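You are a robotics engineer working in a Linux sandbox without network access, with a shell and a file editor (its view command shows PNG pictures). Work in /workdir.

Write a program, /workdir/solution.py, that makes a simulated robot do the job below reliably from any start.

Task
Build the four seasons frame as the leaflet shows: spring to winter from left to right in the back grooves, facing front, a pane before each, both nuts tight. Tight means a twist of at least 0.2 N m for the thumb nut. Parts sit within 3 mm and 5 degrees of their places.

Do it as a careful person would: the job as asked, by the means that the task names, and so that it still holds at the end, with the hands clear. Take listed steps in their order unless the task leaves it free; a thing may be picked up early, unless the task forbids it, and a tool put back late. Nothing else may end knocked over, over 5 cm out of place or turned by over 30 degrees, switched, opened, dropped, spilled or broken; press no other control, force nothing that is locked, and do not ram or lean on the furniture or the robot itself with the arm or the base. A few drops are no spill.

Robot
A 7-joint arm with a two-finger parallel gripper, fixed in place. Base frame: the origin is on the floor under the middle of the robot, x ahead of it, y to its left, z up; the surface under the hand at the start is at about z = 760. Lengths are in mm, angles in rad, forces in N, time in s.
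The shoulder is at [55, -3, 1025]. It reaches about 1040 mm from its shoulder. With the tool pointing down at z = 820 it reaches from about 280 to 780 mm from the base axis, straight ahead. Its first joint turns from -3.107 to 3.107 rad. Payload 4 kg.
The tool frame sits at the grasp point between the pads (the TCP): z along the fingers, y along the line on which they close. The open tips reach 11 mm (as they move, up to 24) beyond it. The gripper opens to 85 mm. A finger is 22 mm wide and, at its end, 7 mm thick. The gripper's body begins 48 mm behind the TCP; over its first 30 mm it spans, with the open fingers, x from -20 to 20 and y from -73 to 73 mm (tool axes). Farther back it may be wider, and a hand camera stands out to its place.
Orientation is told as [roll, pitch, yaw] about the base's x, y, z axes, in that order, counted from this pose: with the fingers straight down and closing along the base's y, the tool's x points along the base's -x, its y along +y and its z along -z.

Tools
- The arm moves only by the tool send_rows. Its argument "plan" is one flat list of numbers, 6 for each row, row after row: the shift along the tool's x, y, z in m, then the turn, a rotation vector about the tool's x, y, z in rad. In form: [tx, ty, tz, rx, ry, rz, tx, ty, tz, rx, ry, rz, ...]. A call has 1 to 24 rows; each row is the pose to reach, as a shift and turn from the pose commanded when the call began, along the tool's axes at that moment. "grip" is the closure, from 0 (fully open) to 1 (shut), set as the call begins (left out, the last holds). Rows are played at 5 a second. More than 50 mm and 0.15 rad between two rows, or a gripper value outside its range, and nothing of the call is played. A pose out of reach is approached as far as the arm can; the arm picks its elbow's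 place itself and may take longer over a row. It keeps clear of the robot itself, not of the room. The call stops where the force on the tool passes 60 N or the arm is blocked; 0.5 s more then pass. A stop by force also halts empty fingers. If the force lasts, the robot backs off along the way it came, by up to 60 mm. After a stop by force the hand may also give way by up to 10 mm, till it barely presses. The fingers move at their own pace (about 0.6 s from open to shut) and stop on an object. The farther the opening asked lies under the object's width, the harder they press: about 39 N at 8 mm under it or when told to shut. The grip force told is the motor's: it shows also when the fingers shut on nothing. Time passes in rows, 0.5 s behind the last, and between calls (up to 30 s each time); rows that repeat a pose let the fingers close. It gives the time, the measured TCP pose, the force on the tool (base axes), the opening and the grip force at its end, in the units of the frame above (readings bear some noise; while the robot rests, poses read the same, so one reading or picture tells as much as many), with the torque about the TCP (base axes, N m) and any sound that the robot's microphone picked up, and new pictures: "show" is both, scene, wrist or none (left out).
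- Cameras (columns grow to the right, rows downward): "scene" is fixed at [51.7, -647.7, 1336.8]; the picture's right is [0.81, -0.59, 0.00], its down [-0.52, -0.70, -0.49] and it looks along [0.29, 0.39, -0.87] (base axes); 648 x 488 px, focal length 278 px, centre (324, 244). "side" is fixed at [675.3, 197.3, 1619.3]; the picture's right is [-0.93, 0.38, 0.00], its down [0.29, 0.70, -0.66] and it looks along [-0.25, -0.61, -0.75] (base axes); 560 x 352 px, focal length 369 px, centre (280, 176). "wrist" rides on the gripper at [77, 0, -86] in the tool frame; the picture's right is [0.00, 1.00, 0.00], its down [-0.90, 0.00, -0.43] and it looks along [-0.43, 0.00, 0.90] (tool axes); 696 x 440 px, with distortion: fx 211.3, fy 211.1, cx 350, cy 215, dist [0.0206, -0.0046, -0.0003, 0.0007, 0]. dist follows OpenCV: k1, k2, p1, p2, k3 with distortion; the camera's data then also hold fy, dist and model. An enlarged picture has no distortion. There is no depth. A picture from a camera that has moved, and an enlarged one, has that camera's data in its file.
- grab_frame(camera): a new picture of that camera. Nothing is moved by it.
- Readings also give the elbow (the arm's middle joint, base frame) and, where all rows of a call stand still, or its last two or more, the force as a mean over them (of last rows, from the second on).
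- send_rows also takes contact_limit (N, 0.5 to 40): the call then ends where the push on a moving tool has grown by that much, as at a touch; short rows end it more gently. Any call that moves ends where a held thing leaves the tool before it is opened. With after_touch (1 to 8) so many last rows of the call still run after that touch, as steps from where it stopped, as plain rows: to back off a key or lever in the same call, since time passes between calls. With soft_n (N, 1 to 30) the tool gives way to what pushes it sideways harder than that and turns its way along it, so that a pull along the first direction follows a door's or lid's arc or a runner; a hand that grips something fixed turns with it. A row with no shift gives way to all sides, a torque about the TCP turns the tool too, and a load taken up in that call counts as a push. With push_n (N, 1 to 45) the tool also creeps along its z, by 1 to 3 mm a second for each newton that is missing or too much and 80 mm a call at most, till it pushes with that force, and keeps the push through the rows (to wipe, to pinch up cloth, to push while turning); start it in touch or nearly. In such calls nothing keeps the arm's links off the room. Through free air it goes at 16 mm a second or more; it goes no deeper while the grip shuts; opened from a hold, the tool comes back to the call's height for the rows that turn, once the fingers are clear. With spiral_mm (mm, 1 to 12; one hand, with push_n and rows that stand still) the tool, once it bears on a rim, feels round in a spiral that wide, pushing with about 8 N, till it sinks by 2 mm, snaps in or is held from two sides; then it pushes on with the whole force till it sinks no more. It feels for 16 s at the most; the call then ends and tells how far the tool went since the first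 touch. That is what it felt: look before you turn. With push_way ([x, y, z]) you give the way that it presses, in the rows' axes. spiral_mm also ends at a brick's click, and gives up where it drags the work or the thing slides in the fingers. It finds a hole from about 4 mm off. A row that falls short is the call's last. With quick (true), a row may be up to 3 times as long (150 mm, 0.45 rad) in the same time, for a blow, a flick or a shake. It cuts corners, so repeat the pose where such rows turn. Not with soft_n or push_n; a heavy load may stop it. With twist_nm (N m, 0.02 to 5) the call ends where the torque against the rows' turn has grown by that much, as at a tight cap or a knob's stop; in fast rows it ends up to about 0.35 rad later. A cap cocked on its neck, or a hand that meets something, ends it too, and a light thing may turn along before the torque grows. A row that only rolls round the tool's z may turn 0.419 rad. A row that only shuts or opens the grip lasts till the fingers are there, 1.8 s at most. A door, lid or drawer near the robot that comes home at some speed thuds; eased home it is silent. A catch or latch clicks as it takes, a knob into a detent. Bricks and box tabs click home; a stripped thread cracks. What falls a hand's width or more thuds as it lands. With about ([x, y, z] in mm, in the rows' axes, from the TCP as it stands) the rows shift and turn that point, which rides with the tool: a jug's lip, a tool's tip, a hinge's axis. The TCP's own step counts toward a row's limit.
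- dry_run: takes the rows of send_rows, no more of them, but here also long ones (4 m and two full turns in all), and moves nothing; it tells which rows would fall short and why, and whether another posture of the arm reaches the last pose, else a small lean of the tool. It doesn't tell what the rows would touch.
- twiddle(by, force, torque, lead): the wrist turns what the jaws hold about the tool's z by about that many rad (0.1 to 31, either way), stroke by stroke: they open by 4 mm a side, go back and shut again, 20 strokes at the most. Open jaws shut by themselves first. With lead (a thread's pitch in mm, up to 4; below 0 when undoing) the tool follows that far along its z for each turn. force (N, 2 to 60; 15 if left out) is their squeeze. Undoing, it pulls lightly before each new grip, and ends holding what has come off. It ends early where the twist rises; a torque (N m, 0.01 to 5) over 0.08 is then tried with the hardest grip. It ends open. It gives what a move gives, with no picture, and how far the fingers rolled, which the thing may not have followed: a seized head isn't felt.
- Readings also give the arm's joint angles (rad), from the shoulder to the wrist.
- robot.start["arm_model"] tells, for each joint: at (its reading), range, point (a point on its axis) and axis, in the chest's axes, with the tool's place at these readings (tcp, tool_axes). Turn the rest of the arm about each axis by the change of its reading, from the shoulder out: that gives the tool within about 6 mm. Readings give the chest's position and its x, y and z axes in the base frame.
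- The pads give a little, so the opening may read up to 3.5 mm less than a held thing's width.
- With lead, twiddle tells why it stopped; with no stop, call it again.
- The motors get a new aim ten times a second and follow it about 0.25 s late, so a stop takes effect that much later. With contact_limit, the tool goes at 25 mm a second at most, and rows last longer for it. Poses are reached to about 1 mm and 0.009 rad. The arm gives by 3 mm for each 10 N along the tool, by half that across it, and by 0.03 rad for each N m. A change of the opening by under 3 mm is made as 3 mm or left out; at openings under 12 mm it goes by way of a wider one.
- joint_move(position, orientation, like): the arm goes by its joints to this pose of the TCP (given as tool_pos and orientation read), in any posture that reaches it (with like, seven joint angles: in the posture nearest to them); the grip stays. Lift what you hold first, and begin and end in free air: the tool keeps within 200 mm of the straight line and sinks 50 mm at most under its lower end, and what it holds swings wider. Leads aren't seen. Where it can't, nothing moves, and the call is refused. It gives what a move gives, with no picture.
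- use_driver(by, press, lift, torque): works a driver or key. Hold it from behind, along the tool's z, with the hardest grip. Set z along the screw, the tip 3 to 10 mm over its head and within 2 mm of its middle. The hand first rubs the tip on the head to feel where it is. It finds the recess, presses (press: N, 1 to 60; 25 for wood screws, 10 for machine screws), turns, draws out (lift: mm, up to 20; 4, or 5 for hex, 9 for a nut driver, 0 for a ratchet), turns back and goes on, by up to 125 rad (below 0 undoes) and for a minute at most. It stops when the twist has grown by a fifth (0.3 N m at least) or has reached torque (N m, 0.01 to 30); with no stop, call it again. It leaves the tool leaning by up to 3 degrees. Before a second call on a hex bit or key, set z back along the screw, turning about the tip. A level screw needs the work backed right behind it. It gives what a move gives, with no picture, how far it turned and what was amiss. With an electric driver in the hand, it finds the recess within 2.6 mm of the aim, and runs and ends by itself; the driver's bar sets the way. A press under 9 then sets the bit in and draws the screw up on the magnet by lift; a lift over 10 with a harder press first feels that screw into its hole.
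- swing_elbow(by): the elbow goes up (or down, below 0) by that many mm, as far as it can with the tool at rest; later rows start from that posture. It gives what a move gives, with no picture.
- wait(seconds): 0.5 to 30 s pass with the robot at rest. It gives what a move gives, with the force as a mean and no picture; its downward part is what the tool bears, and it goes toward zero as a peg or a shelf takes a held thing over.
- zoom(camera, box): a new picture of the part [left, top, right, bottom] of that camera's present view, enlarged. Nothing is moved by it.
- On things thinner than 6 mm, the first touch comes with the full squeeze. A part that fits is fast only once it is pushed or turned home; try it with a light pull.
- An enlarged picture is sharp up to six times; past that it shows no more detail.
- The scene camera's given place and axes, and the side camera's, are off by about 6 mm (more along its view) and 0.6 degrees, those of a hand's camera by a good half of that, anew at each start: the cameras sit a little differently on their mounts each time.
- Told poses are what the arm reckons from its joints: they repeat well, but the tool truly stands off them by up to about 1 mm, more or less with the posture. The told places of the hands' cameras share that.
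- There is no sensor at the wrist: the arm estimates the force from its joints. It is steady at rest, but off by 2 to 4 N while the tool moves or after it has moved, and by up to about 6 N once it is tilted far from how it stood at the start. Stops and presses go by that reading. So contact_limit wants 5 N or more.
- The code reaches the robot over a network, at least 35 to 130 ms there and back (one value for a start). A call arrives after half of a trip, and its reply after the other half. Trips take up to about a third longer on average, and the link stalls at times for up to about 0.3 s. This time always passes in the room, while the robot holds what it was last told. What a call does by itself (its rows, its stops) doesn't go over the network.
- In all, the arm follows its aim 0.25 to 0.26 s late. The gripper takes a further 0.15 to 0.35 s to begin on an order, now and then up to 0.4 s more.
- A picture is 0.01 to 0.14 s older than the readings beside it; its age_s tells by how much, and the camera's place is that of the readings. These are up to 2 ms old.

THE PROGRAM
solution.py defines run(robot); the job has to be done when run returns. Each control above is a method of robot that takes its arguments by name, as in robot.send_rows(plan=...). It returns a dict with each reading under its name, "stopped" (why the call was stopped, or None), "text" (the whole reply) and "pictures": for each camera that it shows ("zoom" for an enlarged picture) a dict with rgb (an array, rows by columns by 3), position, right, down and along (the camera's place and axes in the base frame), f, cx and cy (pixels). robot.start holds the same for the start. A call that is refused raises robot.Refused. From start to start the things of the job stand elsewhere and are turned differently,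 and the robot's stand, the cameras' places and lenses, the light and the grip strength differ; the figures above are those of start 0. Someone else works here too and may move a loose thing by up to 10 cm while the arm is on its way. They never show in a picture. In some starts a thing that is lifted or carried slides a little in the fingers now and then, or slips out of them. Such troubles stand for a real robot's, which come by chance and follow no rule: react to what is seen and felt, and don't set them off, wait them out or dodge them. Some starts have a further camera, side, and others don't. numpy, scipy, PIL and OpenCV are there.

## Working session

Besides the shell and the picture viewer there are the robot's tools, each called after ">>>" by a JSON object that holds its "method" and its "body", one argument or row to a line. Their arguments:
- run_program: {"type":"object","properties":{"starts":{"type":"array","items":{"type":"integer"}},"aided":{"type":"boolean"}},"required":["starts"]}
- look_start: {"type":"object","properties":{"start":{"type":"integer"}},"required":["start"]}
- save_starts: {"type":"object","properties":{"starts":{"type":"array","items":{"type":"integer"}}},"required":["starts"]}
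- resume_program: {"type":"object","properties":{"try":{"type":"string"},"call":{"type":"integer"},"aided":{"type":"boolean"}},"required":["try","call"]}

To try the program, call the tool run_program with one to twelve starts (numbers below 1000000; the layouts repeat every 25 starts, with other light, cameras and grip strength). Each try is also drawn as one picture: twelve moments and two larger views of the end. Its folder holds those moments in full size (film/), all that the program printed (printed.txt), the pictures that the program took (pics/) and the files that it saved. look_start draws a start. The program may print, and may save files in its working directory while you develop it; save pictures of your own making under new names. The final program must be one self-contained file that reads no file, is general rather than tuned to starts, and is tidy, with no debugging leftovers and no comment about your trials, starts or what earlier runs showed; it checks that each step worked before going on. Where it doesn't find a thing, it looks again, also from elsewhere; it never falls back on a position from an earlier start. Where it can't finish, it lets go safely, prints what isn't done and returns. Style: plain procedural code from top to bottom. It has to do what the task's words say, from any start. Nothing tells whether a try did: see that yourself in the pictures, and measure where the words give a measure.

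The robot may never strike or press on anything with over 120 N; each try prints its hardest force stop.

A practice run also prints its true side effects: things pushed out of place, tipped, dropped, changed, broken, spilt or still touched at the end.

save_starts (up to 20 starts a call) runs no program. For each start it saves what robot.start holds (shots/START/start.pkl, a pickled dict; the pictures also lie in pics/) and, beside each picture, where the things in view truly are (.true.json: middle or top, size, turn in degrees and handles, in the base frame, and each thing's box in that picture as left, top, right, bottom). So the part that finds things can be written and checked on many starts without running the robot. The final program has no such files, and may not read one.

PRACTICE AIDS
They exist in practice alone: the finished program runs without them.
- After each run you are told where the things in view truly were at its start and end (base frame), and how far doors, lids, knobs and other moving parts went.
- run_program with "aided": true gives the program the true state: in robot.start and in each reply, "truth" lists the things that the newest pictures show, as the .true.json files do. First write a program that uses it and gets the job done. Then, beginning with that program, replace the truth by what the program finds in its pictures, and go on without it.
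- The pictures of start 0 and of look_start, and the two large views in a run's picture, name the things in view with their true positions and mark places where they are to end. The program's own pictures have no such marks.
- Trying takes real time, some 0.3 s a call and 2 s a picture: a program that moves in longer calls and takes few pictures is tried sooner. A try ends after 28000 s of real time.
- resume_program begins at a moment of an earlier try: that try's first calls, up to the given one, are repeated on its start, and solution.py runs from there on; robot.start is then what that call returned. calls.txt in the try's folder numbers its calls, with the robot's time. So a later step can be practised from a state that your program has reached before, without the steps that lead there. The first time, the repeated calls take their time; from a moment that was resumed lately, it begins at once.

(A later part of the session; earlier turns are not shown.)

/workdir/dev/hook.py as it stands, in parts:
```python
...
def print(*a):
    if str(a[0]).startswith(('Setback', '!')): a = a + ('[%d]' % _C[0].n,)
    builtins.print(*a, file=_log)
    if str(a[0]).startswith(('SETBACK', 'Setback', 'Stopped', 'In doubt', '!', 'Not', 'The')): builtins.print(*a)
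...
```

>>> {"method": "run_program", "body": {
  "starts": [111,105,109,110,114,220,217,218,208,204,223,225],
  "aided": true
}}

```text
start 111: the program ran to its end; ended at 653 s after 408 calls; force stops 0; side effects: none; picture: runs/022_start111/film.png
truly, at the start (base frame, mm): frame post middle [331.0, -562.0, 821.0], turned -125.0 degrees; frame post middle [387.0, -601.0, 821.0], turned -125.0 degrees; frame post middle [443.0, -640.0, 821.0], turned -125.0 degrees; spring picture middle [696.0, -270.0, 811.0], turned -131.0 degrees; clear pane middle [658.0, -111.0, 811.0], turned -131.0 degrees; summer picture middle [595.0, -184.0, 811.0], turned -131.0 degrees; clear pane middle [708.0, -154.0, 811.0], turned -131.0 degrees; autumn picture middle [746.0, -313.0, 811.0], turned -131.0 degrees; clear pane middle [758.0, -197.0, 811.0], turned -131.0 degrees; winter picture middle [645.0, -227.0, 811.0], turned -131.0 degrees; clear pane middle [808.0, -240.0, 811.0], turned -131.0 degrees; top rail middle [293.0, -669.0, 781.0], turned -35.0 degrees; thumb nut middle [286.0, -515.0, 774.0], turned 58.0 degrees; thumb nut middle [243.0, -573.0, 774.0], turned -29.0 degrees; frame base middle [505.0, -400.0, 824.0], turned -135.0 degrees; frame post board middle [324.0, -624.0, 772.0], turned -125.0 degrees
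truly, at the end (base frame, mm): frame post middle [550.0, -355.0, 817.0], turned -135.0 degrees; frame post middle [505.0, -400.0, 817.0], turned -136.0 degrees; frame post middle [460.0, -444.0, 817.0], turned -135.0 degrees; spring picture middle [576.0, -336.0, 823.0], turned -135.0 degrees; clear pane middle [435.0, -463.0, 823.0], turned -135.0 degrees; summer picture middle [531.0, -381.0, 823.0], turned -135.0 degrees; clear pane middle [479.0, -418.0, 823.0], turned -135.0 degrees; autumn picture middle [486.0, -426.0, 823.0], turned -135.0 degrees; clear pane middle [525.0, -375.0, 823.0], turned -135.0 degrees; winter picture middle [441.0, -470.0, 823.0], turned -135.0 degrees; clear pane middle [569.0, -330.0, 823.0], turned -135.0 degrees; top rail middle [506.0, -400.0, 873.0], turned -135.0 degrees; thumb nut middle [597.0, -309.0, 890.0], turned 22.0 degrees; thumb nut middle [414.0, -491.0, 890.0], turned -141.0 degrees; frame base middle [505.0, -400.0, 824.0], turned -135.0 degrees; picture board middle [698.0, -211.0, 772.0], turned -131.0 degrees
The frame is built and both nuts are tight.

start 105: the program ran to its end; ended at 923 s after 529 calls; force stops 0; side effects: none; picture: runs/022_start105/film.png
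truly, at the start (base frame, mm): frame post middle [219.0, -564.0, 821.0], turned -135.0 degrees; frame post middle [267.0, -612.0, 821.0], turned -135.0 degrees; frame post middle [315.0, -659.0, 821.0], turned -135.0 degrees; spring picture middle [580.0, -276.0, 811.0], turned -130.0 degrees; clear pane middle [540.0, -118.0, 811.0], turned -130.0 degrees; summer picture middle [479.0, -192.0, 811.0], turned -130.0 degrees; clear pane middle [591.0, -160.0, 811.0], turned -130.0 degrees; autumn picture middle [631.0, -318.0, 811.0], turned -130.0 degrees; clear pane middle [642.0, -202.0, 811.0], turned -130.0 degrees; winter picture middle [530.0, -234.0, 811.0], turned -130.0 degrees; clear pane middle [692.0, -245.0, 811.0], turned -130.0 degrees; top rail middle [163.0, -663.0, 781.0], turned -45.0 degrees; thumb nut middle [182.0, -505.0, 774.0], turned -71.0 degrees; thumb nut middle [152.0, -540.0, 774.0], turned -144.0 degrees; frame base middle [399.0, -435.0, 824.0], turned -135.0 degrees; picture board middle [586.0, -219.0, 772.0], turned -130.0 degrees
truly, at the end (base frame, mm): frame post middle [444.0, -390.0, 817.0], turned -135.0 degrees; frame post middle [399.0, -435.0, 817.0], turned -135.0 degrees; frame post middle [354.0, -480.0, 817.0], turned -134.0 degrees; spring picture middle [470.0, -371.0, 823.0], turned -135.0 degrees; clear pane middle [328.0, -500.0, 823.0], turned -134.0 degrees; summer picture middle [425.0, -416.0, 823.0], turned -136.0 degrees; clear pane middle [373.0, -455.0, 823.0], turned -135.0 degrees; autumn picture middle [380.0, -460.0, 823.0], turned -136.0 degrees; clear pane middle [253.0, -410.0, 761.0], turned -74.0 degrees; winter picture middle [336.0, -506.0, 823.0], turned -135.0 degrees; clear pane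 middle [693.0, -245.0, 811.0], turned -130.0 degrees; top rail middle [149.0, -672.0, 781.0], turned -39.0 degrees; thumb nut middle [152.0, -513.0, 774.0], turned -65.0 degrees; thumb nut middle [126.0, -551.0, 774.0], turned -138.0 degrees; frame base middle [399.0, -435.0, 824.0], turned -135.0 degrees; frame post board middle [184.0, -629.0, 772.0], turned -129.0 degrees
! drop 5 picture 0.3 [148]
Setback: a picture slipped out of the fingers [150]
! drop 9 pane 0.1 [294]
Setback: a pane slipped out of the fingers [296]
Setback: a pane slipped out of the fingers [492]
Stopped: gave up on a pane
Not done: pane, pane, rail, nut, nut

start 109: the program ran to its end; ended at 676 s after 403 calls; force stops 0; side effects: none; picture: runs/022_start109/film.png
truly, at the start (base frame, mm): frame post middle [176.0, -522.0, 821.0], turned -125.0 degrees; frame post middle [232.0, -561.0, 821.0], turned -125.0 degrees; frame post middle [287.0, -601.0, 821.0], turned -125.0 degrees; spring picture middle [584.0, -220.0, 811.0], turned -129.0 degrees; clear pane middle [541.0, -63.0, 811.0], turned -129.0 degrees; summer picture middle [481.0, -138.0, 811.0], turned -129.0 degrees; clear pane middle [592.0, -104.0, 811.0], turned -129.0 degrees; autumn picture middle [636.0, -261.0, 811.0], turned -129.0 degrees; clear pane middle [644.0, -145.0, 811.0], turned -129.0 degrees; winter picture middle [532.0, -179.0, 811.0], turned -129.0 degrees; clear pane middle [696.0, -186.0, 811.0], turned -129.0 degrees; top rail middle [137.0, -630.0, 781.0], turned -35.0 degrees; thumb nut middle [121.0, -465.0, 774.0], turned -125.0 degrees; thumb nut middle [85.0, -516.0, 774.0], turned -125.0 degrees; picture board middle [589.0, -163.0, 772.0], turned -129.0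 degrees; frame base middle [399.0, -364.0, 824.0], turned -135.0 degrees
truly, at the end (base frame, mm): frame post middle [444.0, -319.0, 817.0], turned -135.0 degrees; frame post middle [400.0, -364.0, 817.0], turned -135.0 degrees; frame post middle [354.0, -409.0, 817.0], turned -135.0 degrees; spring picture middle [293.0, -329.0, 803.0], turned 120.0 degrees; clear pane middle [540.0, -62.0, 811.0], turned -129.0 degrees; summer picture middle [426.0, -345.0, 823.0], turned -135.0 degrees; clear pane middle [591.0, -103.0, 811.0], turned -129.0 degrees; autumn picture middle [634.0, -260.0, 811.0], turned -129.0 degrees; clear pane middle [470.0, -301.0, 823.0], turned -135.0 degrees; winter picture middle [335.0, -435.0, 823.0], turned -134.0 degrees; clear pane middle [694.0, -185.0, 811.0], turned -129.0 degrees; top rail middle [137.0, -629.0, 781.0], turned -35.0 degrees; thumb nut middle [121.0, -465.0, 774.0], turned -125.0 degrees; thumb nut middle [85.0, -516.0, 774.0], turned -125.0 degrees; frame base middle [399.0, -364.0, 824.0], turned -135.0 degrees; frame post board middle [169.0, -584.0, 772.0], turned -125.0 degrees
! drop 5 picture 1.0 [144]
Setback: a picture slipped out of the fingers [146]
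The arm keeps its posture: it found no way there; nothing moved
Stopped: gave up on a picture
Not done: picture, picture, pane, pane, pane, pane, rail, nut, nut

start 110: the program ran to its end; ended at 1483 s after 908 calls; force stops 0; side effects: frame pane3 on the floor; picture: runs/022_start110/film.png
truly, at the start (base frame, mm): frame post middle [248.0, -561.0, 821.0], turned -126.0 degrees; frame post middle [303.0, -600.0, 821.0], turned -126.0 degrees; frame post middle [358.0, -640.0, 821.0], turned -126.0 degrees; spring picture middle [622.0, -242.0, 811.0], turned -137.0 degrees; clear pane middle [601.0, -80.0, 811.0], turned -137.0 degrees; summer picture middle [532.0, -146.0, 811.0], turned -137.0 degrees; clear pane middle [647.0, -128.0, 811.0], turned -137.0 degrees; autumn picture middle [668.0, -290.0, 811.0], turned -137.0 degrees; clear pane middle [692.0, -176.0, 811.0], turned -137.0 degrees; winter picture middle [577.0, -194.0, 811.0], turned -137.0 degrees; clear pane middle [737.0, -224.0, 811.0], turned -137.0 degrees; top rail middle [208.0, -668.0, 781.0], turned -36.0 degrees; thumb nut middle [176.0, -496.0, 774.0], turned -54.0 degrees; thumb nut middle [130.0, -529.0, 774.0], turned 129.0 degrees; frame base middle [435.0, -400.0, 824.0], turned -135.0 degrees; picture board middle [635.0, -186.0, 772.0], turned -137.0 degrees
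truly, at the end (base frame, mm): frame post middle [480.0, -355.0, 817.0], turned -136.0 degrees; frame post middle [435.0, -400.0, 817.0], turned -135.0 degrees; frame post middle [390.0, -445.0, 817.0], turned -134.0 degrees; spring picture middle [506.0, -335.0, 823.0], turned -135.0 degrees; clear pane middle [364.0, -464.0, 823.0], turned -136.0 degrees; summer picture middle [461.0, -381.0, 823.0], turned -135.0 degrees; clear pane middle [409.0, -418.0, 823.0], turned -135.0 degrees; autumn picture middle [416.0, -425.0, 823.0], turned -135.0 degrees; clear pane middle [454.0, -373.0, 823.0], turned -135.0 degrees; winter picture middle [371.0, -471.0, 823.0], turned -136.0 degrees; clear pane middle [429.0, -88.0, 1.0], turned -67.0 degrees; top rail middle [208.0, -668.0, 781.0], turned -36.0 degrees; thumb nut middle [176.0, -496.0, 774.0], turned -54.0 degrees; thumb nut middle [130.0, -529.0, 774.0], turned 129.0 degrees; frame post board middle [240.0, -623.0, 772.0], turned -126.0 degrees; poetry book middle [169.0, -974.0, 793.0], turned 42.0 degrees
Setback: a post slipped out of the fingers [74]
! drop 3 picture 1.0 [145]
Setback: a picture slipped out of the fingers [147]
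Setback: the fingers did not get round a picture [177]
Setback: a pane slipped out of the fingers [392]
Setback: a pane slipped out of the fingers [413]
Setback: the fingers did not get round a pane [468]
Setback: a pane was not found [553]
Setback: a pane was not found [636]
Setback: a pane was not found [727]
Setback: the fingers did not get round a pane [813]
Setback: a pane was not found [902]
Stopped: gave up on a pane
Not done: pane, rail, nut, nut

start 114: the program ran to its end; ended at 803 s after 471 calls; force stops 0; side effects: none; picture: runs/022_start114/film.png
truly, at the start (base frame, mm): frame post middle [144.0, -636.0, 821.0], turned -121.0 degrees; frame post middle [202.0, -671.0, 821.0], turned -121.0 degrees; frame post middle [261.0, -706.0, 821.0], turned -121.0 degrees; spring picture middle [524.0, -322.0, 811.0], turned -137.0 degrees; clear pane middle [504.0, -160.0, 811.0], turned -137.0 degrees; summer picture middle [434.0, -225.0, 811.0], turned -137.0 degrees; clear pane middle [549.0, -208.0, 811.0], turned -137.0 degrees; autumn picture middle [569.0, -370.0, 811.0], turned -137.0 degrees; clear pane middle [594.0, -256.0, 811.0], turned -137.0 degrees; winter picture middle [479.0, -273.0, 811.0], turned -137.0 degrees; clear pane middle [639.0, -304.0, 811.0], turned -137.0 degrees; top rail middle [113.0, -746.0, 781.0], turned -31.0 degrees; thumb nut middle [85.0, -583.0, 774.0], turned -121.0 degrees; thumb nut middle [53.0, -636.0, 774.0], turned -121.0 degrees; picture board middle [537.0, -265.0, 772.0], turned -137.0 degrees; water jug middle [856.0, -191.0, 865.0], turned 65.0 degrees
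truly, at the end (base frame, mm): frame post middle [409.0, -425.0, 817.0], turned -135.0 degrees; frame post middle [364.0, -470.0, 817.0], turned -136.0 degrees; frame post middle [319.0, -515.0, 817.0], turned -134.0 degrees; spring picture middle [435.0, -406.0, 823.0], turned -135.0 degrees; clear pane middle [259.0, -410.0, 761.0], turned 106.0 degrees; summer picture middle [391.0, -451.0, 823.0], turned -135.0 degrees; clear pane middle [550.0, -208.0, 811.0], turned -137.0 degrees; autumn picture middle [345.0, -496.0, 823.0], turned -136.0 degrees; clear pane middle [594.0, -256.0, 811.0], turned -137.0 degrees; winter picture middle [300.0, -541.0, 823.0], turned -134.0 degrees; clear pane middle [639.0, -305.0, 811.0], turned -137.0 degrees; top rail middle [113.0, -746.0, 781.0], turned -31.0 degrees; thumb nut middle [85.0, -583.0, 774.0], turned -121.0 degrees; thumb nut middle [53.0, -636.0, 774.0], turned -121.0 degrees; frame base middle [364.0, -470.0, 824.0], turned -135.0 degrees; frame post board middle [141.0, -698.0, 772.0], turned -121.0 degrees
! drop 7 pane 1.0 [196]
Setback: a pane slipped out of the fingers [198]
Stopped: gave up on a pane
Not done: pane, pane, pane, pane, rail, nut, nut

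start 220: the program ran to its end; ended at 492 s after 285 calls; force stops 0; side effects: none; picture: runs/022_start220/film.png
truly, at the start (base frame, mm): frame post middle [329.0, -461.0, 821.0], turned -131.0 degrees; frame post middle [380.0, -506.0, 821.0], turned -131.0 degrees; frame post middle [431.0, -551.0, 821.0], turned -131.0 degrees; spring picture middle [698.0, -205.0, 811.0], turned -135.0 degrees; clear pane middle [672.0, -44.0, 811.0], turned -135.0 degrees; summer picture middle [605.0, -112.0, 811.0], turned -135.0 degrees; clear pane middle [719.0, -91.0, 811.0], turned -135.0 degrees; autumn picture middle [745.0, -252.0, 811.0], turned -135.0 degrees; clear pane middle [766.0, -137.0, 811.0], turned -135.0 degrees; winter picture middle [651.0, -159.0, 811.0], turned -135.0 degrees; clear pane middle [813.0, -184.0, 811.0], turned -135.0 degrees; top rail middle [279.0, -564.0, 781.0], turned -41.0 degrees; thumb nut middle [268.0, -405.0, 774.0], turned -146.0 degrees; thumb nut middle [240.0, -445.0, 774.0], turned -131.0 degrees; frame base middle [506.0, -329.0, 824.0], turned -135.0 degrees; picture board middle [709.0, -149.0, 772.0], turned -135.0 degrees
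truly, at the end (base frame, mm): frame post middle [550.0, -284.0, 817.0], turned -135.0 degrees; frame post middle [502.0, -213.0, 811.0], turned -45.0 degrees; frame post middle [431.0, -551.0, 821.0], turned -131.0 degrees; spring picture middle [698.0, -205.0, 811.0], turned -135.0 degrees; clear pane middle [672.0, -44.0, 811.0], turned -135.0 degrees; summer picture middle [605.0, -112.0, 811.0], turned -135.0 degrees; clear pane middle [719.0, -91.0, 811.0], turned -135.0 degrees; autumn picture middle [745.0, -252.0, 811.0], turned -135.0 degrees; clear pane middle [766.0, -137.0, 811.0], turned -135.0 degrees; winter picture middle [651.0, -159.0, 811.0], turned -135.0 degrees; clear pane middle [813.0, -184.0, 811.0], turned -135.0 degrees; top rail middle [279.0, -564.0, 781.0], turned -41.0 degrees; thumb nut middle [268.0, -405.0, 774.0], turned -146.0 degrees; thumb nut middle [240.0, -445.0, 774.0], turned -131.0 degrees; frame base middle [506.0, -329.0, 824.0], turned -135.0 degrees; frame post board middle [315.0, -522.0, 772.0], turned -131.0 degrees
! drop 1 post 1.0 [50]
Setback: a post slipped out of the fingers [52]
Setback: a post did not go into its mortise [177]
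Setback: a post slipped out of the fingers [203]
Setback: the fingers did not get round a post [246]
Stopped: gave up on a post
Not done: post, post, picture, picture, picture, picture, pane, pane, pane, pane, rail, nut, nut

start 217: the program ran to its end; ended at 649 s after 420 calls; force stops 0; side effects: none; picture: runs/022_start217/film.png
truly, at the start (base frame, mm): frame post middle [243.0, -624.0, 821.0], turned -137.0 degrees; frame post middle [289.0, -674.0, 821.0], turned -137.0 degrees; frame post middle [335.0, -724.0, 821.0], turned -137.0 degrees; spring picture middle [620.0, -342.0, 811.0], turned -134.0 degrees; clear pane middle [593.0, -181.0, 811.0], turned -134.0 degrees; summer picture middle [525.0, -250.0, 811.0], turned -134.0 degrees; clear pane middle [640.0, -227.0, 811.0], turned -134.0 degrees; autumn picture middle [667.0, -388.0, 811.0], turned -134.0 degrees; clear pane middle [687.0, -274.0, 811.0], turned -134.0 degrees; winter picture middle [573.0, -296.0, 811.0], turned -134.0 degrees; clear pane middle [734.0, -320.0, 811.0], turned -134.0 degrees; top rail middle [182.0, -721.0, 781.0], turned -47.0 degrees; thumb nut middle [210.0, -566.0, 774.0], turned -160.0 degrees; thumb nut middle [155.0, -599.0, 774.0], turned -137.0 degrees; frame base middle [435.0, -470.0, 824.0], turned -135.0 degrees; picture board middle [630.0, -285.0, 772.0], turned -134.0 degrees
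truly, at the end (base frame, mm): frame post middle [480.0, -426.0, 817.0], turned -135.0 degrees; frame post middle [435.0, -471.0, 817.0], turned -135.0 degrees; frame post middle [390.0, -515.0, 817.0], turned -135.0 degrees; spring picture middle [506.0, -406.0, 823.0], turned -135.0 degrees; clear pane middle [364.0, -535.0, 823.0], turned -135.0 degrees; summer picture middle [462.0, -452.0, 823.0], turned -135.0 degrees; clear pane middle [409.0, -489.0, 823.0], turned -135.0 degrees; autumn picture middle [416.0, -497.0, 823.0], turned -135.0 degrees; clear pane middle [455.0, -445.0, 823.0], turned -135.0 degrees; winter picture middle [371.0, -542.0, 823.0], turned -135.0 degrees; clear pane middle [499.0, -401.0, 823.0], turned -135.0 degrees; top rail middle [435.0, -470.0, 873.0], turned -135.0 degrees; thumb nut middle [526.0, -379.0, 890.0], turned 102.0 degrees; thumb nut middle [344.0, -562.0, 890.0], turned 162.0 degrees; frame base middle [435.0, -470.0, 824.0], turned -135.0 degrees; picture board middle [630.0, -286.0, 772.0], turned -134.0 degrees
! drop 4 picture 0.3 [121]
Setback: a picture slipped out of the fingers [123]
Setback: a nut slipped out of the fingers [392]
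The frame is built and both nuts are tight.

start 218: the program ran to its end; ended at 763 s after 443 calls; force stops 0; side effects: none; picture: runs/022_start218/film.png
truly, at the start (base frame, mm): frame post middle [110.0, -594.0, 821.0], turned -133.0 degrees; frame post middle [160.0, -640.0, 821.0], turned -133.0 degrees; frame post middle [210.0, -686.0, 821.0], turned -133.0 degrees; spring picture middle [513.0, -312.0, 811.0], turned -135.0 degrees; clear pane middle [488.0, -151.0, 811.0], turned -135.0 degrees; summer picture middle [420.0, -218.0, 811.0], turned -135.0 degrees; clear pane middle [535.0, -197.0, 811.0], turned -135.0 degrees; autumn picture middle [560.0, -359.0, 811.0], turned -135.0 degrees; clear pane middle [581.0, -244.0, 811.0], turned -135.0 degrees; winter picture middle [467.0, -265.0, 811.0], turned -135.0 degrees; clear pane middle [628.0, -291.0, 811.0], turned -135.0 degrees; top rail middle [58.0, -695.0, 781.0], turned -43.0 degrees; thumb nut middle [68.0, -507.0, 774.0], turned -31.0 degrees; thumb nut middle [21.0, -575.0, 774.0], turned -133.0 degrees; frame post board middle [95.0, -655.0, 772.0], turned -133.0 degrees; frame base middle [329.0, -435.0, 824.0], turned -135.0 degrees
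truly, at the end (base frame, mm): frame post middle [374.0, -391.0, 817.0], turned -135.0 degrees; frame post middle [329.0, -435.0, 817.0], turned -135.0 degrees; frame post middle [284.0, -480.0, 817.0], turned -135.0 degrees; spring picture middle [260.0, -364.0, 761.0], turned 135.0 degrees; clear pane middle [488.0, -151.0, 811.0], turned -135.0 degrees; summer picture middle [356.0, -417.0, 823.0], turned -135.0 degrees; clear pane middle [535.0, -197.0, 811.0], turned -135.0 degrees; autumn picture middle [560.0, -359.0, 811.0], turned -135.0 degrees; clear pane middle [581.0, -244.0, 811.0], turned -135.0 degrees; winter picture middle [264.0, -506.0, 823.0], turned -135.0 degrees; clear pane middle [628.0, -291.0, 811.0], turned -135.0 degrees; top rail middle [58.0, -695.0, 781.0], turned -43.0 degrees; thumb nut middle [68.0, -507.0, 774.0], turned -31.0 degrees; thumb nut middle [21.0, -575.0, 774.0], turned -133.0 degrees; frame base middle [329.0, -436.0, 824.0], turned -135.0 degrees; picture board middle [525.0, -255.0, 772.0], turned -135.0 degrees
Setback: a picture slipped out of the fingers [149]
Stopped: gave up on a picture
Not done: picture, picture, pane, pane, pane, pane, rail, nut, nut

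start 208: the program ran to its end; ended at 682 s after 388 calls; force stops 0; side effects: frame left tipped; frame pane0 on the floor; frame pane1 on the floor; frame pane3 on the floor; frame left on the floor; picture: runs/022_start208/film.png
truly, at the start (base frame, mm): frame post middle [199.0, -544.0, 821.0], turned -139.0 degrees; frame post middle [245.0, -595.0, 821.0], turned -139.0 degrees; frame post middle [290.0, -646.0, 821.0], turned -139.0 degrees; spring picture middle [550.0, -255.0, 811.0], turned -130.0 degrees; clear pane middle [510.0, -97.0, 811.0], turned -130.0 degrees; summer picture middle [448.0, -171.0, 811.0], turned -130.0 degrees; clear pane middle [560.0, -139.0, 811.0], turned -130.0 degrees; autumn picture middle [600.0, -297.0, 811.0], turned -130.0 degrees; clear pane middle [611.0, -181.0, 811.0], turned -130.0 degrees; winter picture middle [499.0, -213.0, 811.0], turned -130.0 degrees; clear pane middle [662.0, -224.0, 811.0], turned -130.0 degrees; top rail middle [137.0, -640.0, 781.0], turned -49.0 degrees; thumb nut middle [159.0, -476.0, 774.0], turned -139.0 degrees; thumb nut middle [113.0, -517.0, 774.0], turned -139.0 degrees; picture board middle [556.0, -198.0, 772.0], turned -130.0 degrees; water jug middle [856.0, -120.0, 865.0], turned 65.0 degrees
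truly, at the end (base frame, mm): frame post middle [336.0, -383.0, 817.0], turned -127.0 degrees; frame post middle [297.0, -433.0, 817.0], turned -128.0 degrees; frame post middle [258.0, -482.0, 817.0], turned -128.0 degrees; spring picture middle [359.0, -361.0, 823.0], turned -127.0 degrees; clear pane middle [-300.0, -743.0, 1.0], turned 179.0 degrees; summer picture middle [320.0, -411.0, 823.0], turned -127.0 degrees; clear pane middle [88.0, -397.0, 1.0], turned -169.0 degrees; autumn picture middle [281.0, -461.0, 823.0], turned -129.0 degrees; clear pane middle [28.0, -209.0, 47.0], turned 153.0 degrees; winter picture middle [285.0, -337.0, 761.0], turned -39.0 degrees; clear pane middle [-268.0, -323.0, 1.0], turned -14.0 degrees; top rail middle [111.0, -678.0, 781.0], turned -43.0 degrees; thumb nut middle [116.0, -514.0, 774.0], turned -133.0 degrees; thumb nut middle [74.0, -559.0, 774.0], turned -133.0 degrees; frame base middle [297.0, -432.0, 824.0], turned -128.0 degrees
! drop 7 pane 0.0 [194]
Setback: a pane slipped out of the fingers [196]
Setback: the arm did not reach its pose [219]
Setback while letting go: the arm did not reach its pose [220]
Setback while letting go: the arm did not reach its pose [222]
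Setback while letting go: the arm did not reach its pose [223]
Setback while letting go: the arm did not reach its pose [225]
Setback: a pane is not in the fingers as it was [260]
Setback while letting go: the plate board is not where it was [268]
Setback: the arm did not reach its pose [308]
Setback while letting go: the arm did not reach its pose [309]
Setback: the arm did not reach its pose [349]
Setback: the arm did not reach its pose [353]
Setback: the arm did not reach its pose [376]
Setback while letting go: the arm did not reach its pose [377]
Stopped: gave up on a pane
Not done: pane, pane, pane, pane, rail, nut, nut

start 204: the program ran to its end; ended at 660 s after 399 calls; force stops 0; side effects: none; picture: runs/022_start204/film.png
truly, at the start (base frame, mm): frame post middle [179.0, -606.0, 821.0], turned -132.0 degrees; frame post middle [230.0, -651.0, 821.0], turned -132.0 degrees; frame post middle [280.0, -697.0, 821.0], turned -132.0 degrees; spring picture middle [551.0, -328.0, 811.0], turned -128.0 degrees; clear pane middle [506.0, -171.0, 811.0], turned -128.0 degrees; summer picture middle [447.0, -246.0, 811.0], turned -128.0 degrees; clear pane middle [558.0, -211.0, 811.0], turned -128.0 degrees; autumn picture middle [603.0, -368.0, 811.0], turned -128.0 degrees; clear pane middle [610.0, -252.0, 811.0], turned -128.0 degrees; winter picture middle [499.0, -287.0, 811.0], turned -128.0 degrees; clear pane middle [662.0, -293.0, 811.0], turned -128.0 degrees; top rail middle [128.0, -708.0, 781.0], turned -42.0 degrees; thumb nut middle [152.0, -539.0, 774.0], turned 10.0 degrees; thumb nut middle [89.0, -589.0, 774.0], turned -132.0 degrees; frame base middle [364.0, -470.0, 824.0], turned -135.0 degrees; frame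 post board middle [165.0, -667.0, 772.0], turned -132.0 degrees
truly, at the end (base frame, mm): frame post middle [403.0, -438.0, 817.0], turned -137.0 degrees; frame post middle [358.0, -482.0, 817.0], turned -136.0 degrees; frame post middle [312.0, -526.0, 817.0], turned -136.0 degrees; spring picture middle [429.0, -420.0, 823.0], turned -138.0 degrees; clear pane middle [286.0, -544.0, 823.0], turned -136.0 degrees; summer picture middle [384.0, -464.0, 823.0], turned -136.0 degrees; clear pane middle [377.0, -457.0, 823.0], turned -136.0 degrees; autumn picture middle [338.0, -507.0, 823.0], turned -135.0 degrees; clear pane middle [610.0, -252.0, 811.0], turned -128.0 degrees; winter picture middle [293.0, -551.0, 823.0], turned -136.0 degrees; clear pane middle [662.0, -293.0, 811.0], turned -128.0 degrees; top rail middle [128.0, -708.0, 781.0], turned -42.0 degrees; thumb nut middle [152.0, -539.0, 774.0], turned 10.0 degrees; thumb nut middle [89.0, -589.0, 774.0], turned -132.0 degrees; frame base middle [358.0, -482.0, 824.0], turned -136.0 degrees; picture board middle [555.0, -270.0, 772.0], turned -128.0 degrees
! drop 8 pane 0.9 [217]
Setback: a pane slipped out of the fingers [219]
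Setback: the fingers did not get round a pane [316]
Stopped: gave up on a pane
Not done: pane, pane, pane, rail, nut, nut

start 223: the program ran to its end; ended at 605 s after 340 calls; force stops 0; side effects: none; picture: runs/022_start223/film.png
truly, at the start (base frame, mm): frame post middle [285.0, -449.0, 821.0], turned -137.0 degrees; frame post middle [331.0, -499.0, 821.0], turned -137.0 degrees; frame post middle [377.0, -549.0, 821.0], turned -137.0 degrees; spring picture middle [657.0, -176.0, 811.0], turned -134.0 degrees; clear pane middle [629.0, -15.0, 811.0], turned -134.0 degrees; summer picture middle [562.0, -84.0, 811.0], turned -134.0 degrees; clear pane middle [676.0, -61.0, 811.0], turned -134.0 degrees; autumn picture middle [705.0, -222.0, 811.0], turned -134.0 degrees; clear pane middle [724.0, -107.0, 811.0], turned -134.0 degrees; winter picture middle [610.0, -130.0, 811.0], turned -134.0 degrees; clear pane middle [771.0, -153.0, 811.0], turned -134.0 degrees; top rail middle [224.0, -545.0, 781.0], turned -47.0 degrees; thumb nut middle [239.0, -361.0, 774.0], turned -138.0 degrees; thumb nut middle [209.0, -409.0, 774.0], turned 23.0 degrees; frame base middle [470.0, -294.0, 824.0], turned -135.0 degrees; picture board middle [667.0, -119.0, 772.0], turned -134.0 degrees
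truly, at the end (base frame, mm): frame post middle [470.0, -261.0, 817.0], turned -129.0 degrees; frame post middle [431.0, -308.0, 817.0], turned -129.0 degrees; frame post middle [391.0, -357.0, 817.0], turned -129.0 degrees; spring picture middle [655.0, -175.0, 811.0], turned -134.0 degrees; clear pane middle [628.0, -14.0, 811.0], turned -134.0 degrees; summer picture middle [486.0, -232.0, 794.0], turned 51.0 degrees; clear pane middle [675.0, -60.0, 811.0], turned -134.0 degrees; autumn picture middle [703.0, -221.0, 811.0], turned -134.0 degrees; clear pane middle [722.0, -106.0, 811.0], turned -134.0 degrees; winter picture middle [608.0, -129.0, 811.0], turned -134.0 degrees; clear pane middle [769.0, -152.0, 811.0], turned -134.0 degrees; top rail middle [224.0, -545.0, 781.0], turned -47.0 degrees; thumb nut middle [239.0, -361.0, 774.0], turned -138.0 degrees; thumb nut middle [209.0, -409.0, 774.0], turned 23.0 degrees; frame base middle [431.0, -308.0, 824.0], turned -129.0 degrees; picture board middle [666.0, -118.0, 772.0], turned -134.0 degrees
! drop 3 picture 0.7 [102]
Setback: a picture slipped out of the fingers [104]
Setback: the fingers did not get round a picture [122]
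Setback: the arm did not reach its pose [126]
Setback: a picture did not go into a holder [237]
Setback while letting go: a picture did not go into a holder [285]
Setback while letting go: the arm did not reach its pose [287]
Setback while letting go: the arm did not reach its pose [289]
Setback while letting go: the arm did not reach its pose [291]
Setback: the arm did not reach its pose [293]
Setback while letting go: a picture is not in the fingers as it was [298]
Setback while letting go: the arm did not reach its pose [300]
Setback while letting go: the arm did not reach its pose [302]
Setback while letting go: the arm did not reach its pose [304]
Setback: the arm did not reach its pose [306]
Setback while letting go: a picture is not in the fingers as it was [311]
Setback while letting go: the arm did not reach its pose [313]
Setback while letting go: the arm did not reach its pose [315]
Setback while letting go: the arm did not reach its pose [317]
Setback: the arm did not reach its pose [319]
Setback while letting go: a picture is not in the fingers as it was [324]
Setback while letting go: the arm did not reach its pose [326]
Setback while letting go: the arm did not reach its pose [328]
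Setback while letting go: the arm did not reach its pose [330]
Stopped: gave up on a picture
Setback while letting go: a picture is not in the fingers as it was [334]
Setback while letting go: the arm did not reach its pose [336]
Setback while letting go: the arm did not reach its pose [338]
Setback while letting go: the arm did not reach its pose [340]
Not done: picture, picture, picture, picture, pane, pane, pane, pane, rail, nut, nut

start 225: the program ran to its end; ended at 1033 s after 612 calls; force stops 0; side effects: none; picture: runs/022_start225/film.png
truly, at the start (base frame, mm): frame post middle [260.0, -594.0, 821.0], turned -126.0 degrees; frame post middle [315.0, -634.0, 821.0], turned -126.0 degrees; frame post middle [370.0, -674.0, 821.0], turned -126.0 degrees; spring picture middle [655.0, -279.0, 811.0], turned -137.0 degrees; clear pane middle [636.0, -116.0, 811.0], turned -137.0 degrees; summer picture middle [565.0, -182.0, 811.0], turned -137.0 degrees; clear pane middle [681.0, -165.0, 811.0], turned -137.0 degrees; autumn picture middle [699.0, -327.0, 811.0], turned -137.0 degrees; clear pane middle [725.0, -214.0, 811.0], turned -137.0 degrees; winter picture middle [610.0, -230.0, 811.0], turned -137.0 degrees; clear pane middle [770.0, -262.0, 811.0], turned -137.0 degrees; top rail middle [219.0, -701.0, 781.0], turned -36.0 degrees; thumb nut middle [234.0, -513.0, 771.0], turned -8.0 degrees; thumb nut middle [203.0, -580.0, 774.0], turned 97.0 degrees
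truly, at the end (base frame, mm): frame post middle [515.0, -390.0, 817.0], turned -137.0 degrees; frame post middle [470.0, -435.0, 817.0], turned -135.0 degrees; frame post middle [425.0, -479.0, 817.0], turned -135.0 degrees; spring picture middle [541.0, -372.0, 823.0], turned -135.0 degrees; clear pane middle [399.0, -499.0, 823.0], turned -134.0 degrees; summer picture middle [495.0, -416.0, 823.0], turned -134.0 degrees; clear pane middle [444.0, -454.0, 823.0], turned -135.0 degrees; autumn picture middle [450.0, -461.0, 823.0], turned -135.0 degrees; clear pane middle [489.0, -410.0, 823.0], turned -135.0 degrees; winter picture middle [405.0, -506.0, 823.0], turned -135.0 degrees; clear pane middle [534.0, -365.0, 823.0], turned -135.0 degrees; top rail middle [470.0, -434.0, 873.0], turned -135.0 degrees; thumb nut middle [561.0, -344.0, 890.0], turned -117.0 degrees; thumb nut middle [379.0, -526.0, 890.0], turned 38.0 degrees; frame base middle [470.0, -435.0, 824.0], turned -135.0 degrees; picture board middle [666.0, -221.0, 772.0], turned -138.0 degrees
! drop 5 picture 0.4 [167]
Setback: a picture slipped out of the fingers [169]
Setback: the plate board is not where it was [196]
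Setback while letting go: the plate board is not where it was [206]
Setback while letting go: a picture slipped out of the fingers [207]
! drop 7 pane 0.4 [305]
Setback: a pane slipped out of the fingers [307]
Setback: a pane did not go into a holder [371]
Setback: a pane slipped out of the fingers [423]
The frame is built and both nuts are tight.
```

```bash
cd /workdir
cat > dev/lg.py <<'EOF'
import sys,re,glob
run,s,a,b=sys.argv[1],sys.argv[2],int(sys.argv[3]),int(sys.argv[4])
L=open(glob.glob('/workdir/runs/%s_start%s/log.txt'%(run,s))[0]).read().split('\n')
call=0; buf=[]; out=[]
for l in L:
    buf.append(l)
    m=re.match(r'== checkpoint call (\d+)',l)
    if m or l is L[-1]:
        c=int(m[1]) if m else 99999
        if a<c and call<b: out+=buf
        buf=[]; call=c
prev=None
for i,l in enumerate(out):
    if 'as much as was asked' in l or '# plan' in l or re.search(r'call \d+\] *$',l): continue
    m=re.match(r'\s+fit\d+ (\S+)',l)
    if m and m[1] in('sight_assembly','<listcomp>','find_assembly') and len(sys.argv)<6: continue
    l=re.sub(r'\[ +','[',l); l=re.sub(r' +',' ',l).replace('. ',' ').replace('.]',']').replace('-0 ','0 ')
    print(l[:170])
EOF
python3 dev/lg.py 022 114 196 330
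```

```text
 fit051 sight_stored q=0.73 n=31 [504.5 -160 767.9] yaw -137.2 lean 0.1 d [-0.2 0 -0.1 0.1 0 0 ]
 gripped t=299 [0 0.1 86.3 -179.8 0.3 -0.2] F [-1.6, 0.6, -1.0] w 2.8
! drop 7 pane 1.0 [196]
Setback: a pane slipped out of the fingers [198]
== checkpoint call 201 t 309.5 bbbbbbblssssss
 # 0.63 [359 -561 772]
 # 0.61 [360 -562 776]
 # 0.59 [361 -563 780]
 # 0.57 [358 -562 773]
 fit055 sight_loose q=0.58 n=177 [324.6 -538 786.1] yaw -126.1 lean 106.2 d [0.5 -3 -0.6 -1.9 0 1.3]
 fit056 sight_loose q=0.58 n=177 [324.7 -538 786.2] yaw -126.0 lean 106.3 d [0.5 4.4 -0.4 3 -0.1 1.2]
 fit057 sight_loose q=0.47 n=186 [325.4 -538.6 788.7] yaw -125.7 lean 108.3 d [0.5 9.3 0.3 5.9 -0.1 0.2]
 fit058 sight_loose q=0.58 n=177 [392.3 -585.3 762.2] yaw 54.0 lean 73.8 d [0.4 -0.7 0.6 0.9 0.3 -8.5]
 fit059 sight_loose q=0.58 n=177 [392.3 -585.3 762.2] yaw 54.0 lean 73.8 d [0 0 0 0 0 -0.1]
 # found pane ('clear pane', array([0.6, 0.7, -0.2]), -126.0, 105)
 # regrasp 56.0 tool z [0 -0.28 -0.96] rest [[0.0, 0.0, 1.0], [-50.0, -100.0, -20.0]] [-0.97 0.26 0 ]
 gripped t=343 [-71.9 -0.1 18.1 69.3 69.5 69.2] F [0.4, 0.9, 0.0] w 56.0
 # touch -4.13
 fit060 measure_held q=0.54 n=92 [-76.1 0 20.7] yaw 90.0 lean 91.0 d [0 2.6 -0.1 0.9 0 -0.1]
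 # truth ('clear pane', array([-0.4, 0.4, 0.5]), 120.0, 179)
 down t=368 [0.4 -0.1 0.1 -0.2 -0.2 -0.2] F [1.3, -1.2, 0.2] w 56.0
== checkpoint call 234 t 371.4 bbbbbbblssssss
 # untwist [-2.145, 1.347, -0.974, 1.424, -0.417, 1.419, 2.112]
 fit061 sight_loose q=0.16 n=177 [336.3 -362.2 765.5] yaw -63.4 lean 1.6 d [1.2 8 5.4 -1.1 -0.8 -3 ]
 fit062 sight_loose q=0.17 n=177 [336.4 -362.2 765.5] yaw -63.4 lean 1.7 d [0.1 0 0 0 -0.1 0 ]
 # 0.89 [299 -382 762]
 # 0.88 [298 -380 764]
 # 0.86 [300 -383 761]
 # 0.82 [299 -382 765]
 fit066 sight_loose q=0.68 n=169 [337.1 -361.5 760.7] yaw 116.7 lean 90.1 d [1.2 0.7 -0.5 -1.4 -0.1 -2.8]
 fit067 sight_loose q=0.68 n=169 [260.3 -400.2 760.6] yaw -63.3 lean 90.0 d [1.4 4.2 0.5 1.3 -0.1 -4 ]
 fit068 sight_loose q=0.67 n=169 [337.1 -361.6 760.7] yaw 116.7 lean 90.1 d [1.8 1.9 -0.2 1.7 0.9 3.2]
 fit069 sight_loose q=0.68 n=170 [337.1 -361.5 760.7] yaw 116.7 lean 90.1 d [0 7.5 0.1 3.7 0.3 7.5]
 fit070 sight_loose q=0.68 n=169 [337.1 -361.6 760.7] yaw 116.7 lean 90.1 d [0 0 0 0.1 0 0 ]
 # found pane ('clear pane', array([0.6, -0.5, 0.7]), 117.0, 90)
 # regrasp 56.0 tool z [0 0 -1] rest [[0.0, 0.0, -1.0], [-50.0, -100.0, 66.0]] [-0.97 0.26 0 ]
 gripped t=415 [14 0.2 18.7 69.3 -69.4 -69.3] F [-0.2, -0.1, 4.9] w 56.0
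 # touch 0.31
 fit071 measure_held q=0.38 n=96 [14.3 -0.3 19.1] yaw -89.9 lean 89.2 d [0.3 0.3 0 -0.8 0.1 0.1]
 # truth ('clear pane', array([-0.1, -0.3, -0.1]), -60.0, 180)
 down t=438 [0.4 -0.3 -0.1 -0.3 0 0 ] F [1.4, -0.6, 1.2] w 56.0
 [441 s, call 272] heard: thud
== checkpoint call 273 t 442.3 bbbbbbblssssss
 fit072 sight_loose q=0.11 n=170 [336.2 -365 852.6] yaw 112.7 lean 177.2 d [-4.1 6.7 -6.5 -1.3 -2.3 7.2]
 fit073 sight_loose q=0.13 n=171 [336.6 -365.5 851.9] yaw 112.2 lean 177.6 d [-0.6 0.1 0.7 0.2 0.4 0.5]
 # 0.87 [300 -381 763]
 # 0.85 [301 -384 761]
 # 0.84 [302 -382 765]
 # 0.8 [300 -381 768]
 # untwist [-1.806, 0.162, -0.911, 2.014, 0.161, 0.597, -0.021]
 fit077 sight_loose q=0.60 n=183 [260.8 -399.2 761.1] yaw -67.7 lean 90.1 d [1.7 1.9 0 0 0 -2 ]
 fit078 sight_loose q=0.62 n=160 [340.4 -366.4 760.9] yaw 112.3 lean 90.0 d [1.3 -0.1 0.4 -0.8 0 -2.6]
 fit079 sight_loose q=0.60 n=173 [340.4 -366.4 760.7] yaw 112.3 lean 89.8 d [2.2 -0.3 1.2 -5.7 -2.7 -0.1]
 fit080 sight_loose q=0.62 n=163 [260.8 -399 760.9] yaw -67.7 lean 90.0 d [1.1 7.2 0 0 0 7.1]
 fit081 sight_loose q=0.62 n=160 [260.8 -399 760.8] yaw -67.7 lean 90.0 d [-0.1 0.3 0 0.1 0 -0.7]
 # found pane ('clear pane', array([-0.5, 0.5, 0.7]), -68.0, 90)
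 # regrasp 56.0 tool z [0 0 -1] rest [[0.0, 0.0, -1.0], [-50.0, -100.0, 66.0]] [-0.97 0.26 0 ]
 gripped t=487 [14.1 0.4 18.8 69.3 -69.2 -69 ] F [0.4, 0.7, 2.3] w 56.0
 # touch -0.97
 fit082 measure_held q=0.62 n=85 [13.1 -0.6 19.1] yaw -89.7 lean 88.2 d [0.6 0.3 0 -1.8 0.3 0.2]
 # truth ('clear pane', array([-0.3, -1.9, 0 ]), 120.0, 180)
 down t=510 [0.2 0.3 0.2 0 0.1 -0.1] F [2.3, -0.5, 0.9] w 56.0
== checkpoint call 312 t 514.2 bbbbbbblssssss
 # untwist [-2.168, 1.395, -1.068, 1.415, -0.326, 1.393, 2.033]
 fit083 sight_loose q=0.13 n=177 [332.9 -362.5 849.9] yaw 120.7 lean 178.2 d [-0.3 4.4 -4.2 1.8 -0.1 -0.7]
 fit084 sight_loose q=0.13 n=177 [332.7 -362 851.8] yaw 120.6 lean 178.3 d [0.5 0 -1.9 -0.1 -0.3 0.1]
 # 0.9 [295 -386 764]
 # 0.86 [294 -386 762]
 # 0.83 [295 -386 765]
 # 0.81 [294 -385 767]
 fit088 sight_loose q=0.67 n=177 [331.7 -363.9 760.6] yaw 120.6 lean 90.1 d [0.4 3.8 0 0.6 0.3 1.4]
 fit089 sight_loose q=0.67 n=177 [331.7 -363.9 760.6] yaw 120.6 lean 90.0 d [0 -0.5 -0.4 -2.1 -0.6 -4.5]
 fit090 sight_loose q=0.66 n=179 [331.8 -363.9 760.5] yaw 120.6 lean 90.0 d [3.2 -0.5 0.2 -6.2 -3.1 3.2]
 fit091 sight_loose q=0.66 n=123 [331.8 -363.7 757.6] yaw -59.4 lean 90.0 d [2 -8.2 -0.3 0.6 0.4 0.7]
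 fit092 sight_loose q=0.67 n=177 [331.7 -363.9 760.6] yaw 120.6 lean 90.0 d [0 -0.1 0 -0.1 0 0 ]
 # found pane ('clear pane', array([0.5, -0.5, 0.6]), 121.0, 90)
 # regrasp 56.0 tool z [0 0 -1] rest [[0.0, 0.0, -1.0], [-50.0, -100.0, 66.0]] [-0.97 0.26 0 ]
 gripped t=559 [14.1 0.1 18.5 69.1 -69.1 -69.4] F [0.9, 1.8, 3.9] w 56.0
 # touch -0.48
 fit093 measure_held q=0.59 n=92 [13.6 -0.3 18.5] yaw -89.8 lean 88.2 d [0.3 -0.1 0 -1.6 0.2 0 ]
 # truth ('clear pane', array([-0.7, -1 , -0.6]), -60.0, 180)
 down t=582 [0 -0.1 0.3 0 0 -0.1] F [2.5, -0.9, -1.1] w 56.0
 [584 s, call 350] heard: thud
== checkpoint call 351 t 585.8 bbbbbbblssssss
```

```bash
cd /workdir
python3 dev/lg.py 022 223 100 295 | grep -v 'sight_loose\|# 0\.' | cut -c1-150 | head -90
```

```text
 fit029 read_seasons q=0.60 n=310 [666.7 -119.1 766.6] yaw -134.0 lean 0.1 d [-0.8 6.8 -1.4 0 -0.1 0.1]
 # season gaps [[0.7, 0.02, 0.85, 0.54], [0.45, 0.54, 1.09, 0.02], [0.05, 0.65, 0.78, 0.44], [0.75, 0.8, 0.08, 1.02]]
 fit031 sight_stored q=0.69 n=31 [561.4 -84 767.8] yaw -134.2 lean 0.2 d [-0.1 0.1 -0.2 0.2 0 -0.3]
 gripped t=149 [1.1 -0.4 86.4 -179.7 -0.2 0.5] F [-1.4, -0.7, 3.9] w 2.9
! drop 3 picture 0.7 [102]
 [154 s, call 103] heard: thud
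Setback: a picture slipped out of the fingers [104]
== checkpoint call 107 t 158.4 bbblssssssssss
 # likeness [0.02 0 0 0.05]
 # found picture ('summer picture', array([-0.2, -0.9, -1.6]), -135.0, 90)
 # regrasp 56.0 tool z [0 0 -1] rest [[0.0, 0.0, 1.0], [-212.4, -82.8, -12.0]] [-0.02 1 0 ]
Setback: the fingers did not get round a picture [122]
== checkpoint call 125 t 194.1 bbblssssssssss
Setback: the arm did not reach its pose [126]
== checkpoint call 129 t 200.3 bbblssssssssss
 # untwist [-1.632, 0.18, -1.007, 2.121, 0.147, 0.733, 0.162]
 # likeness [0 0 0 0.03]
 # found picture ('summer picture', array([-0.6, -0.5, -1.5]), -136.0, 90)
 # regrasp 56.0 tool z [0 0 -1] rest [[0.0, 0.0, 1.0], [-50.0, -100.0, -20.0]] [-0.87 0.5 0 ]
 gripped t=236 [-57.7 -0.2 17.6 -69.2 69.2 -69.3] F [-1.1, -2.2, 3.1] w 55.9
 # untwist [-1.093, 0.991, -1.131, 1.862, 1.061, 1.051, 1.859]
 # touch 0.46
 fit048 measure_held q=0.41 n=110 [-57.3 0.2 16.4] yaw -90.3 lean 93.9 d [-0.2 1.2 -0.1 -4 0.3 0.3]
 # truth ('summer picture', array([-1.2, -10.5, -1.3]), 105.0, 13)
 down t=270 [0 -0.2 1.2 -0.2 0.2 0.4] F [0.2, -5.1, 2.5] w 55.9
== checkpoint call 166 t 274.3 bbblssssssssss
 # likeness [0 0.95 0.12 0 ]
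 # found picture ('summer picture', array([-1 , 0.6, -1.4]), 108.0, 90)
 # regrasp 56.0 tool z [0 0 -1] rest [[0.0, 0.0, 1.0], [-212.9, -82.2, -12.0]] [-0.01 1 0 ]
 gripped t=321 [71.4 0 17.9 69.3 -69.3 -69.1] F [1.2, -0.1, 3.9] w 55.9
 # touch -0.62
 fit059 measure_held q=0.65 n=149 [71.4 0.4 18.9] yaw -89.8 lean 89.7 d [-0.4 1 0.6 -0.3 0.2 0 ]
 # truth ('summer picture', array([-0.7, 0.1, -0.7]), -134.0, 1)
 aligned t=341 [26.7 0 2.8 -17.5 6 -0.1] F [0.5, -4.0, 1.1] w 55.9
 dipped t=342 [26.7 0.4 -0.9 -17.4 5.9 -0.1] F [0.0, -3.7, 4.9] w 55.9
 slid t=344 [29.9 2.6 -3 -17.7 6.3 0 ] F [-0.2, -1.1, 2.6] w 55.9
 upright t=346 [29.1 3.1 -5 0.2 -0.2 0.1] F [0.4, -6.6, 4.3] w 55.9
 home t=348 [0.7 0.8 -5.9 -0.1 -0.4 0.2] F [1.8, -5.6, 2.8] w 55.9
 # touch -0.66
 fit061 measure_held q=0.58 n=150 [71.6 0.6 19.4] yaw -89.8 lean 90.1 d [-0.2 0.4 0.5 0.5 0 -0.2]
 # truth ('summer picture', array([-0.6, -0.8, -0.2]), -134.0, 1)
 aligned t=360 [-26.8 0.1 3.1 -17.3 -5.7 -0.2] F [1.5, -3.9, 0.5] w 55.9
 dipped t=362 [-27.3 0.9 -1.3 -17.2 -5.6 0.3] F [1.2, -3.8, 3.2] w 55.9
 slid t=363 [-28.4 3.5 -2.9 -17.4 -6.1 0.2] F [-2.4, -4.4, 3.4] w 55.9
 upright t=366 [-28.9 3.5 -4.5 0.3 0.4 0.3] F [3.6, -5.7, 0.2] w 55.9
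 home t=367 [-0.8 1 -7.7 -0.3 0.3 0.2] F [1.3, -4.6, 1.5] w 55.9
 # touch -0.28
 fit063 measure_held q=0.69 n=138 [71.3 0.6 19.3] yaw -89.9 lean 90.1 d [0 0 0.5 0 -0.2 -0.1]
 # truth ('summer picture', array([-0.1, -0.3, -0.6]), -134.0, 0)
 aligned t=381 [27.2 0.1 2.9 -17.3 5.4 0.1] F [-0.3, -3.8, -0.5] w 55.9
 dipped t=382 [27.2 0.4 -0.7 -17.1 5.3 0.1] F [-0.1, -3.7, 4.1] w 55.9
 slid t=384 [29.5 2.6 -2.5 -17.6 5.8 0.2] F [0.2, -1.0, 2.2] w 55.9
 upright t=386 [28.3 2.3 -5.5 0.2 -0.1 0.3] F [2.5, -7.5, 1.3] w 55.9
 home t=388 [0.1 0.3 -8 -0.1 -0.2 0.2] F [0.9, -5.4, -0.5] w 55.9
Setback: a picture did not go into a holder [237]
 # touch -0.38
 fit065 measure_held q=0.73 n=138 [71 0.7 19.6] yaw -89.9 lean 90.1 d [0 0.3 0.7 0 0 0 ]
 # truth ('summer picture', array([-0.2, -1 , -0.5]), -134.0, 0)
 aligned t=401 [26.7 0 2.9 -17.4 5.5 -0.1] F [1.1, -4.7, 2.1] w 55.9
 dipped t=402 [26.6 0.8 -0.5 -17.2 5.7 0 ] F [0.3, -5.3, 6.5] w 55.9
 slid t=404 [28.9 2.4 -2.9 -17.5 5.9 0.1] F [0.1, -1.3, 3.6] w 55.9
 upright t=406 [27.8 2.3 -5.4 0.1 0 0.2] F [3.3, -6.2, 0.1] w 55.9
 home t=408 [0 0.5 -8.2 -0.3 0 0.2] F [2.7, -4.7, 1.8] w 55.9
 # touch -0.91
 fit067 measure_held q=0.66 n=138 [71.3 0.5 19.2] yaw -90.0 lean 90.0 d [0.2 -0.4 0.7 -0.1 -0.1 0 ]
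 # truth ('summer picture', array([-0.3, 0 , -0.4]), -134.0, 1)
 aligned t=423 [-26.7 0.9 2.2 -17.3 -5.7 -0.2] F [0.6, -5.1, 0.1] w 55.9
 dipped t=424 [-26.5 1.2 0.2 -17.2 -5.6 -0.3] F [-1.3, -5.4, 6.2] w 55.9
 slid t=426 [-29.6 3.9 -0.3 -17.4 -5.8 -0.2] F [-3.5, -4.8, 6.5] w 55.9
 upright t=428 [-30.6 4 0.6 0.8 0.1 0.5] F [2.1, -3.3, 12.3] w 55.9
 # touch -0.68
 fit069 measure_held q=0.54 n=150 [71.5 0.2 19.1] yaw -90.0 lean 90.0 d [0.3 -0.1 0.4 0 -0.1 -0.1]
 # truth ('summer picture', array([-0.7, -1.1, -0.3]), -134.0, 1)
 aligned t=443 [27.5 0 2.5 -17.2 5.7 -0.1] F [-1.0, -3.9, 0.7] w 55.9
 dipped t=444 [27.7 0.6 -1 -17.1 5.6 -0.1] F [-1.9, -4.6, 6.0] w 55.9
 slid t=446 [29.8 2.1 -3.1 -17.5 6 0 ] F [-1.0, -1.4, 2.5] w 55.9
 upright t=448 [28.9 2.4 -5.1 0.4 -0.1 0.1] F [0.8, -6.7, 2.5] w 55.9
 home t=450 [0.7 0.5 -7.6 -0.2 -0.1 0.1] F [0.0, -5.2, 2.4] w 55.9
Setback while letting go: a picture did not go into a holder [285]
 [456 s, call 287] out of reach, approached as far as the arm can: row 6 (row 6: joint 4, 6 at its end (1 is at the shoulder); short by 14.0 mm and 0.
Setback while letting go: the arm did not reach its pose [287]
 [460 s, call 289] out of reach, approached as far as the arm can: row 6 (row 6: joint 4, 6 at its end (1 is at the shoulder); short by 13.0 mm and 0.
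Setback while letting go: the arm did not reach its pose [289]
 [465 s, call 291] out of reach, approached as far as the arm can: row 6 (row 6: joint 4, 6 at its end (1 is at the shoulder); short by 13.0 mm and 0.
Setback while letting go: the arm did not reach its pose [291]
== checkpoint call 291 t 464.8 bbblssssssssss
Setback: the arm did not reach its pose [293]
Setback while letting go: a picture is not in the fingers as it was [298]
 [494 s, call 300] out of reach, approached as far as the arm can: row 6 (row 6: joint 4, 6 at its end (1 is at the shoulder); short by 14.0 mm and 0.
Setback while letting go: the arm did not reach its pose [300]
```

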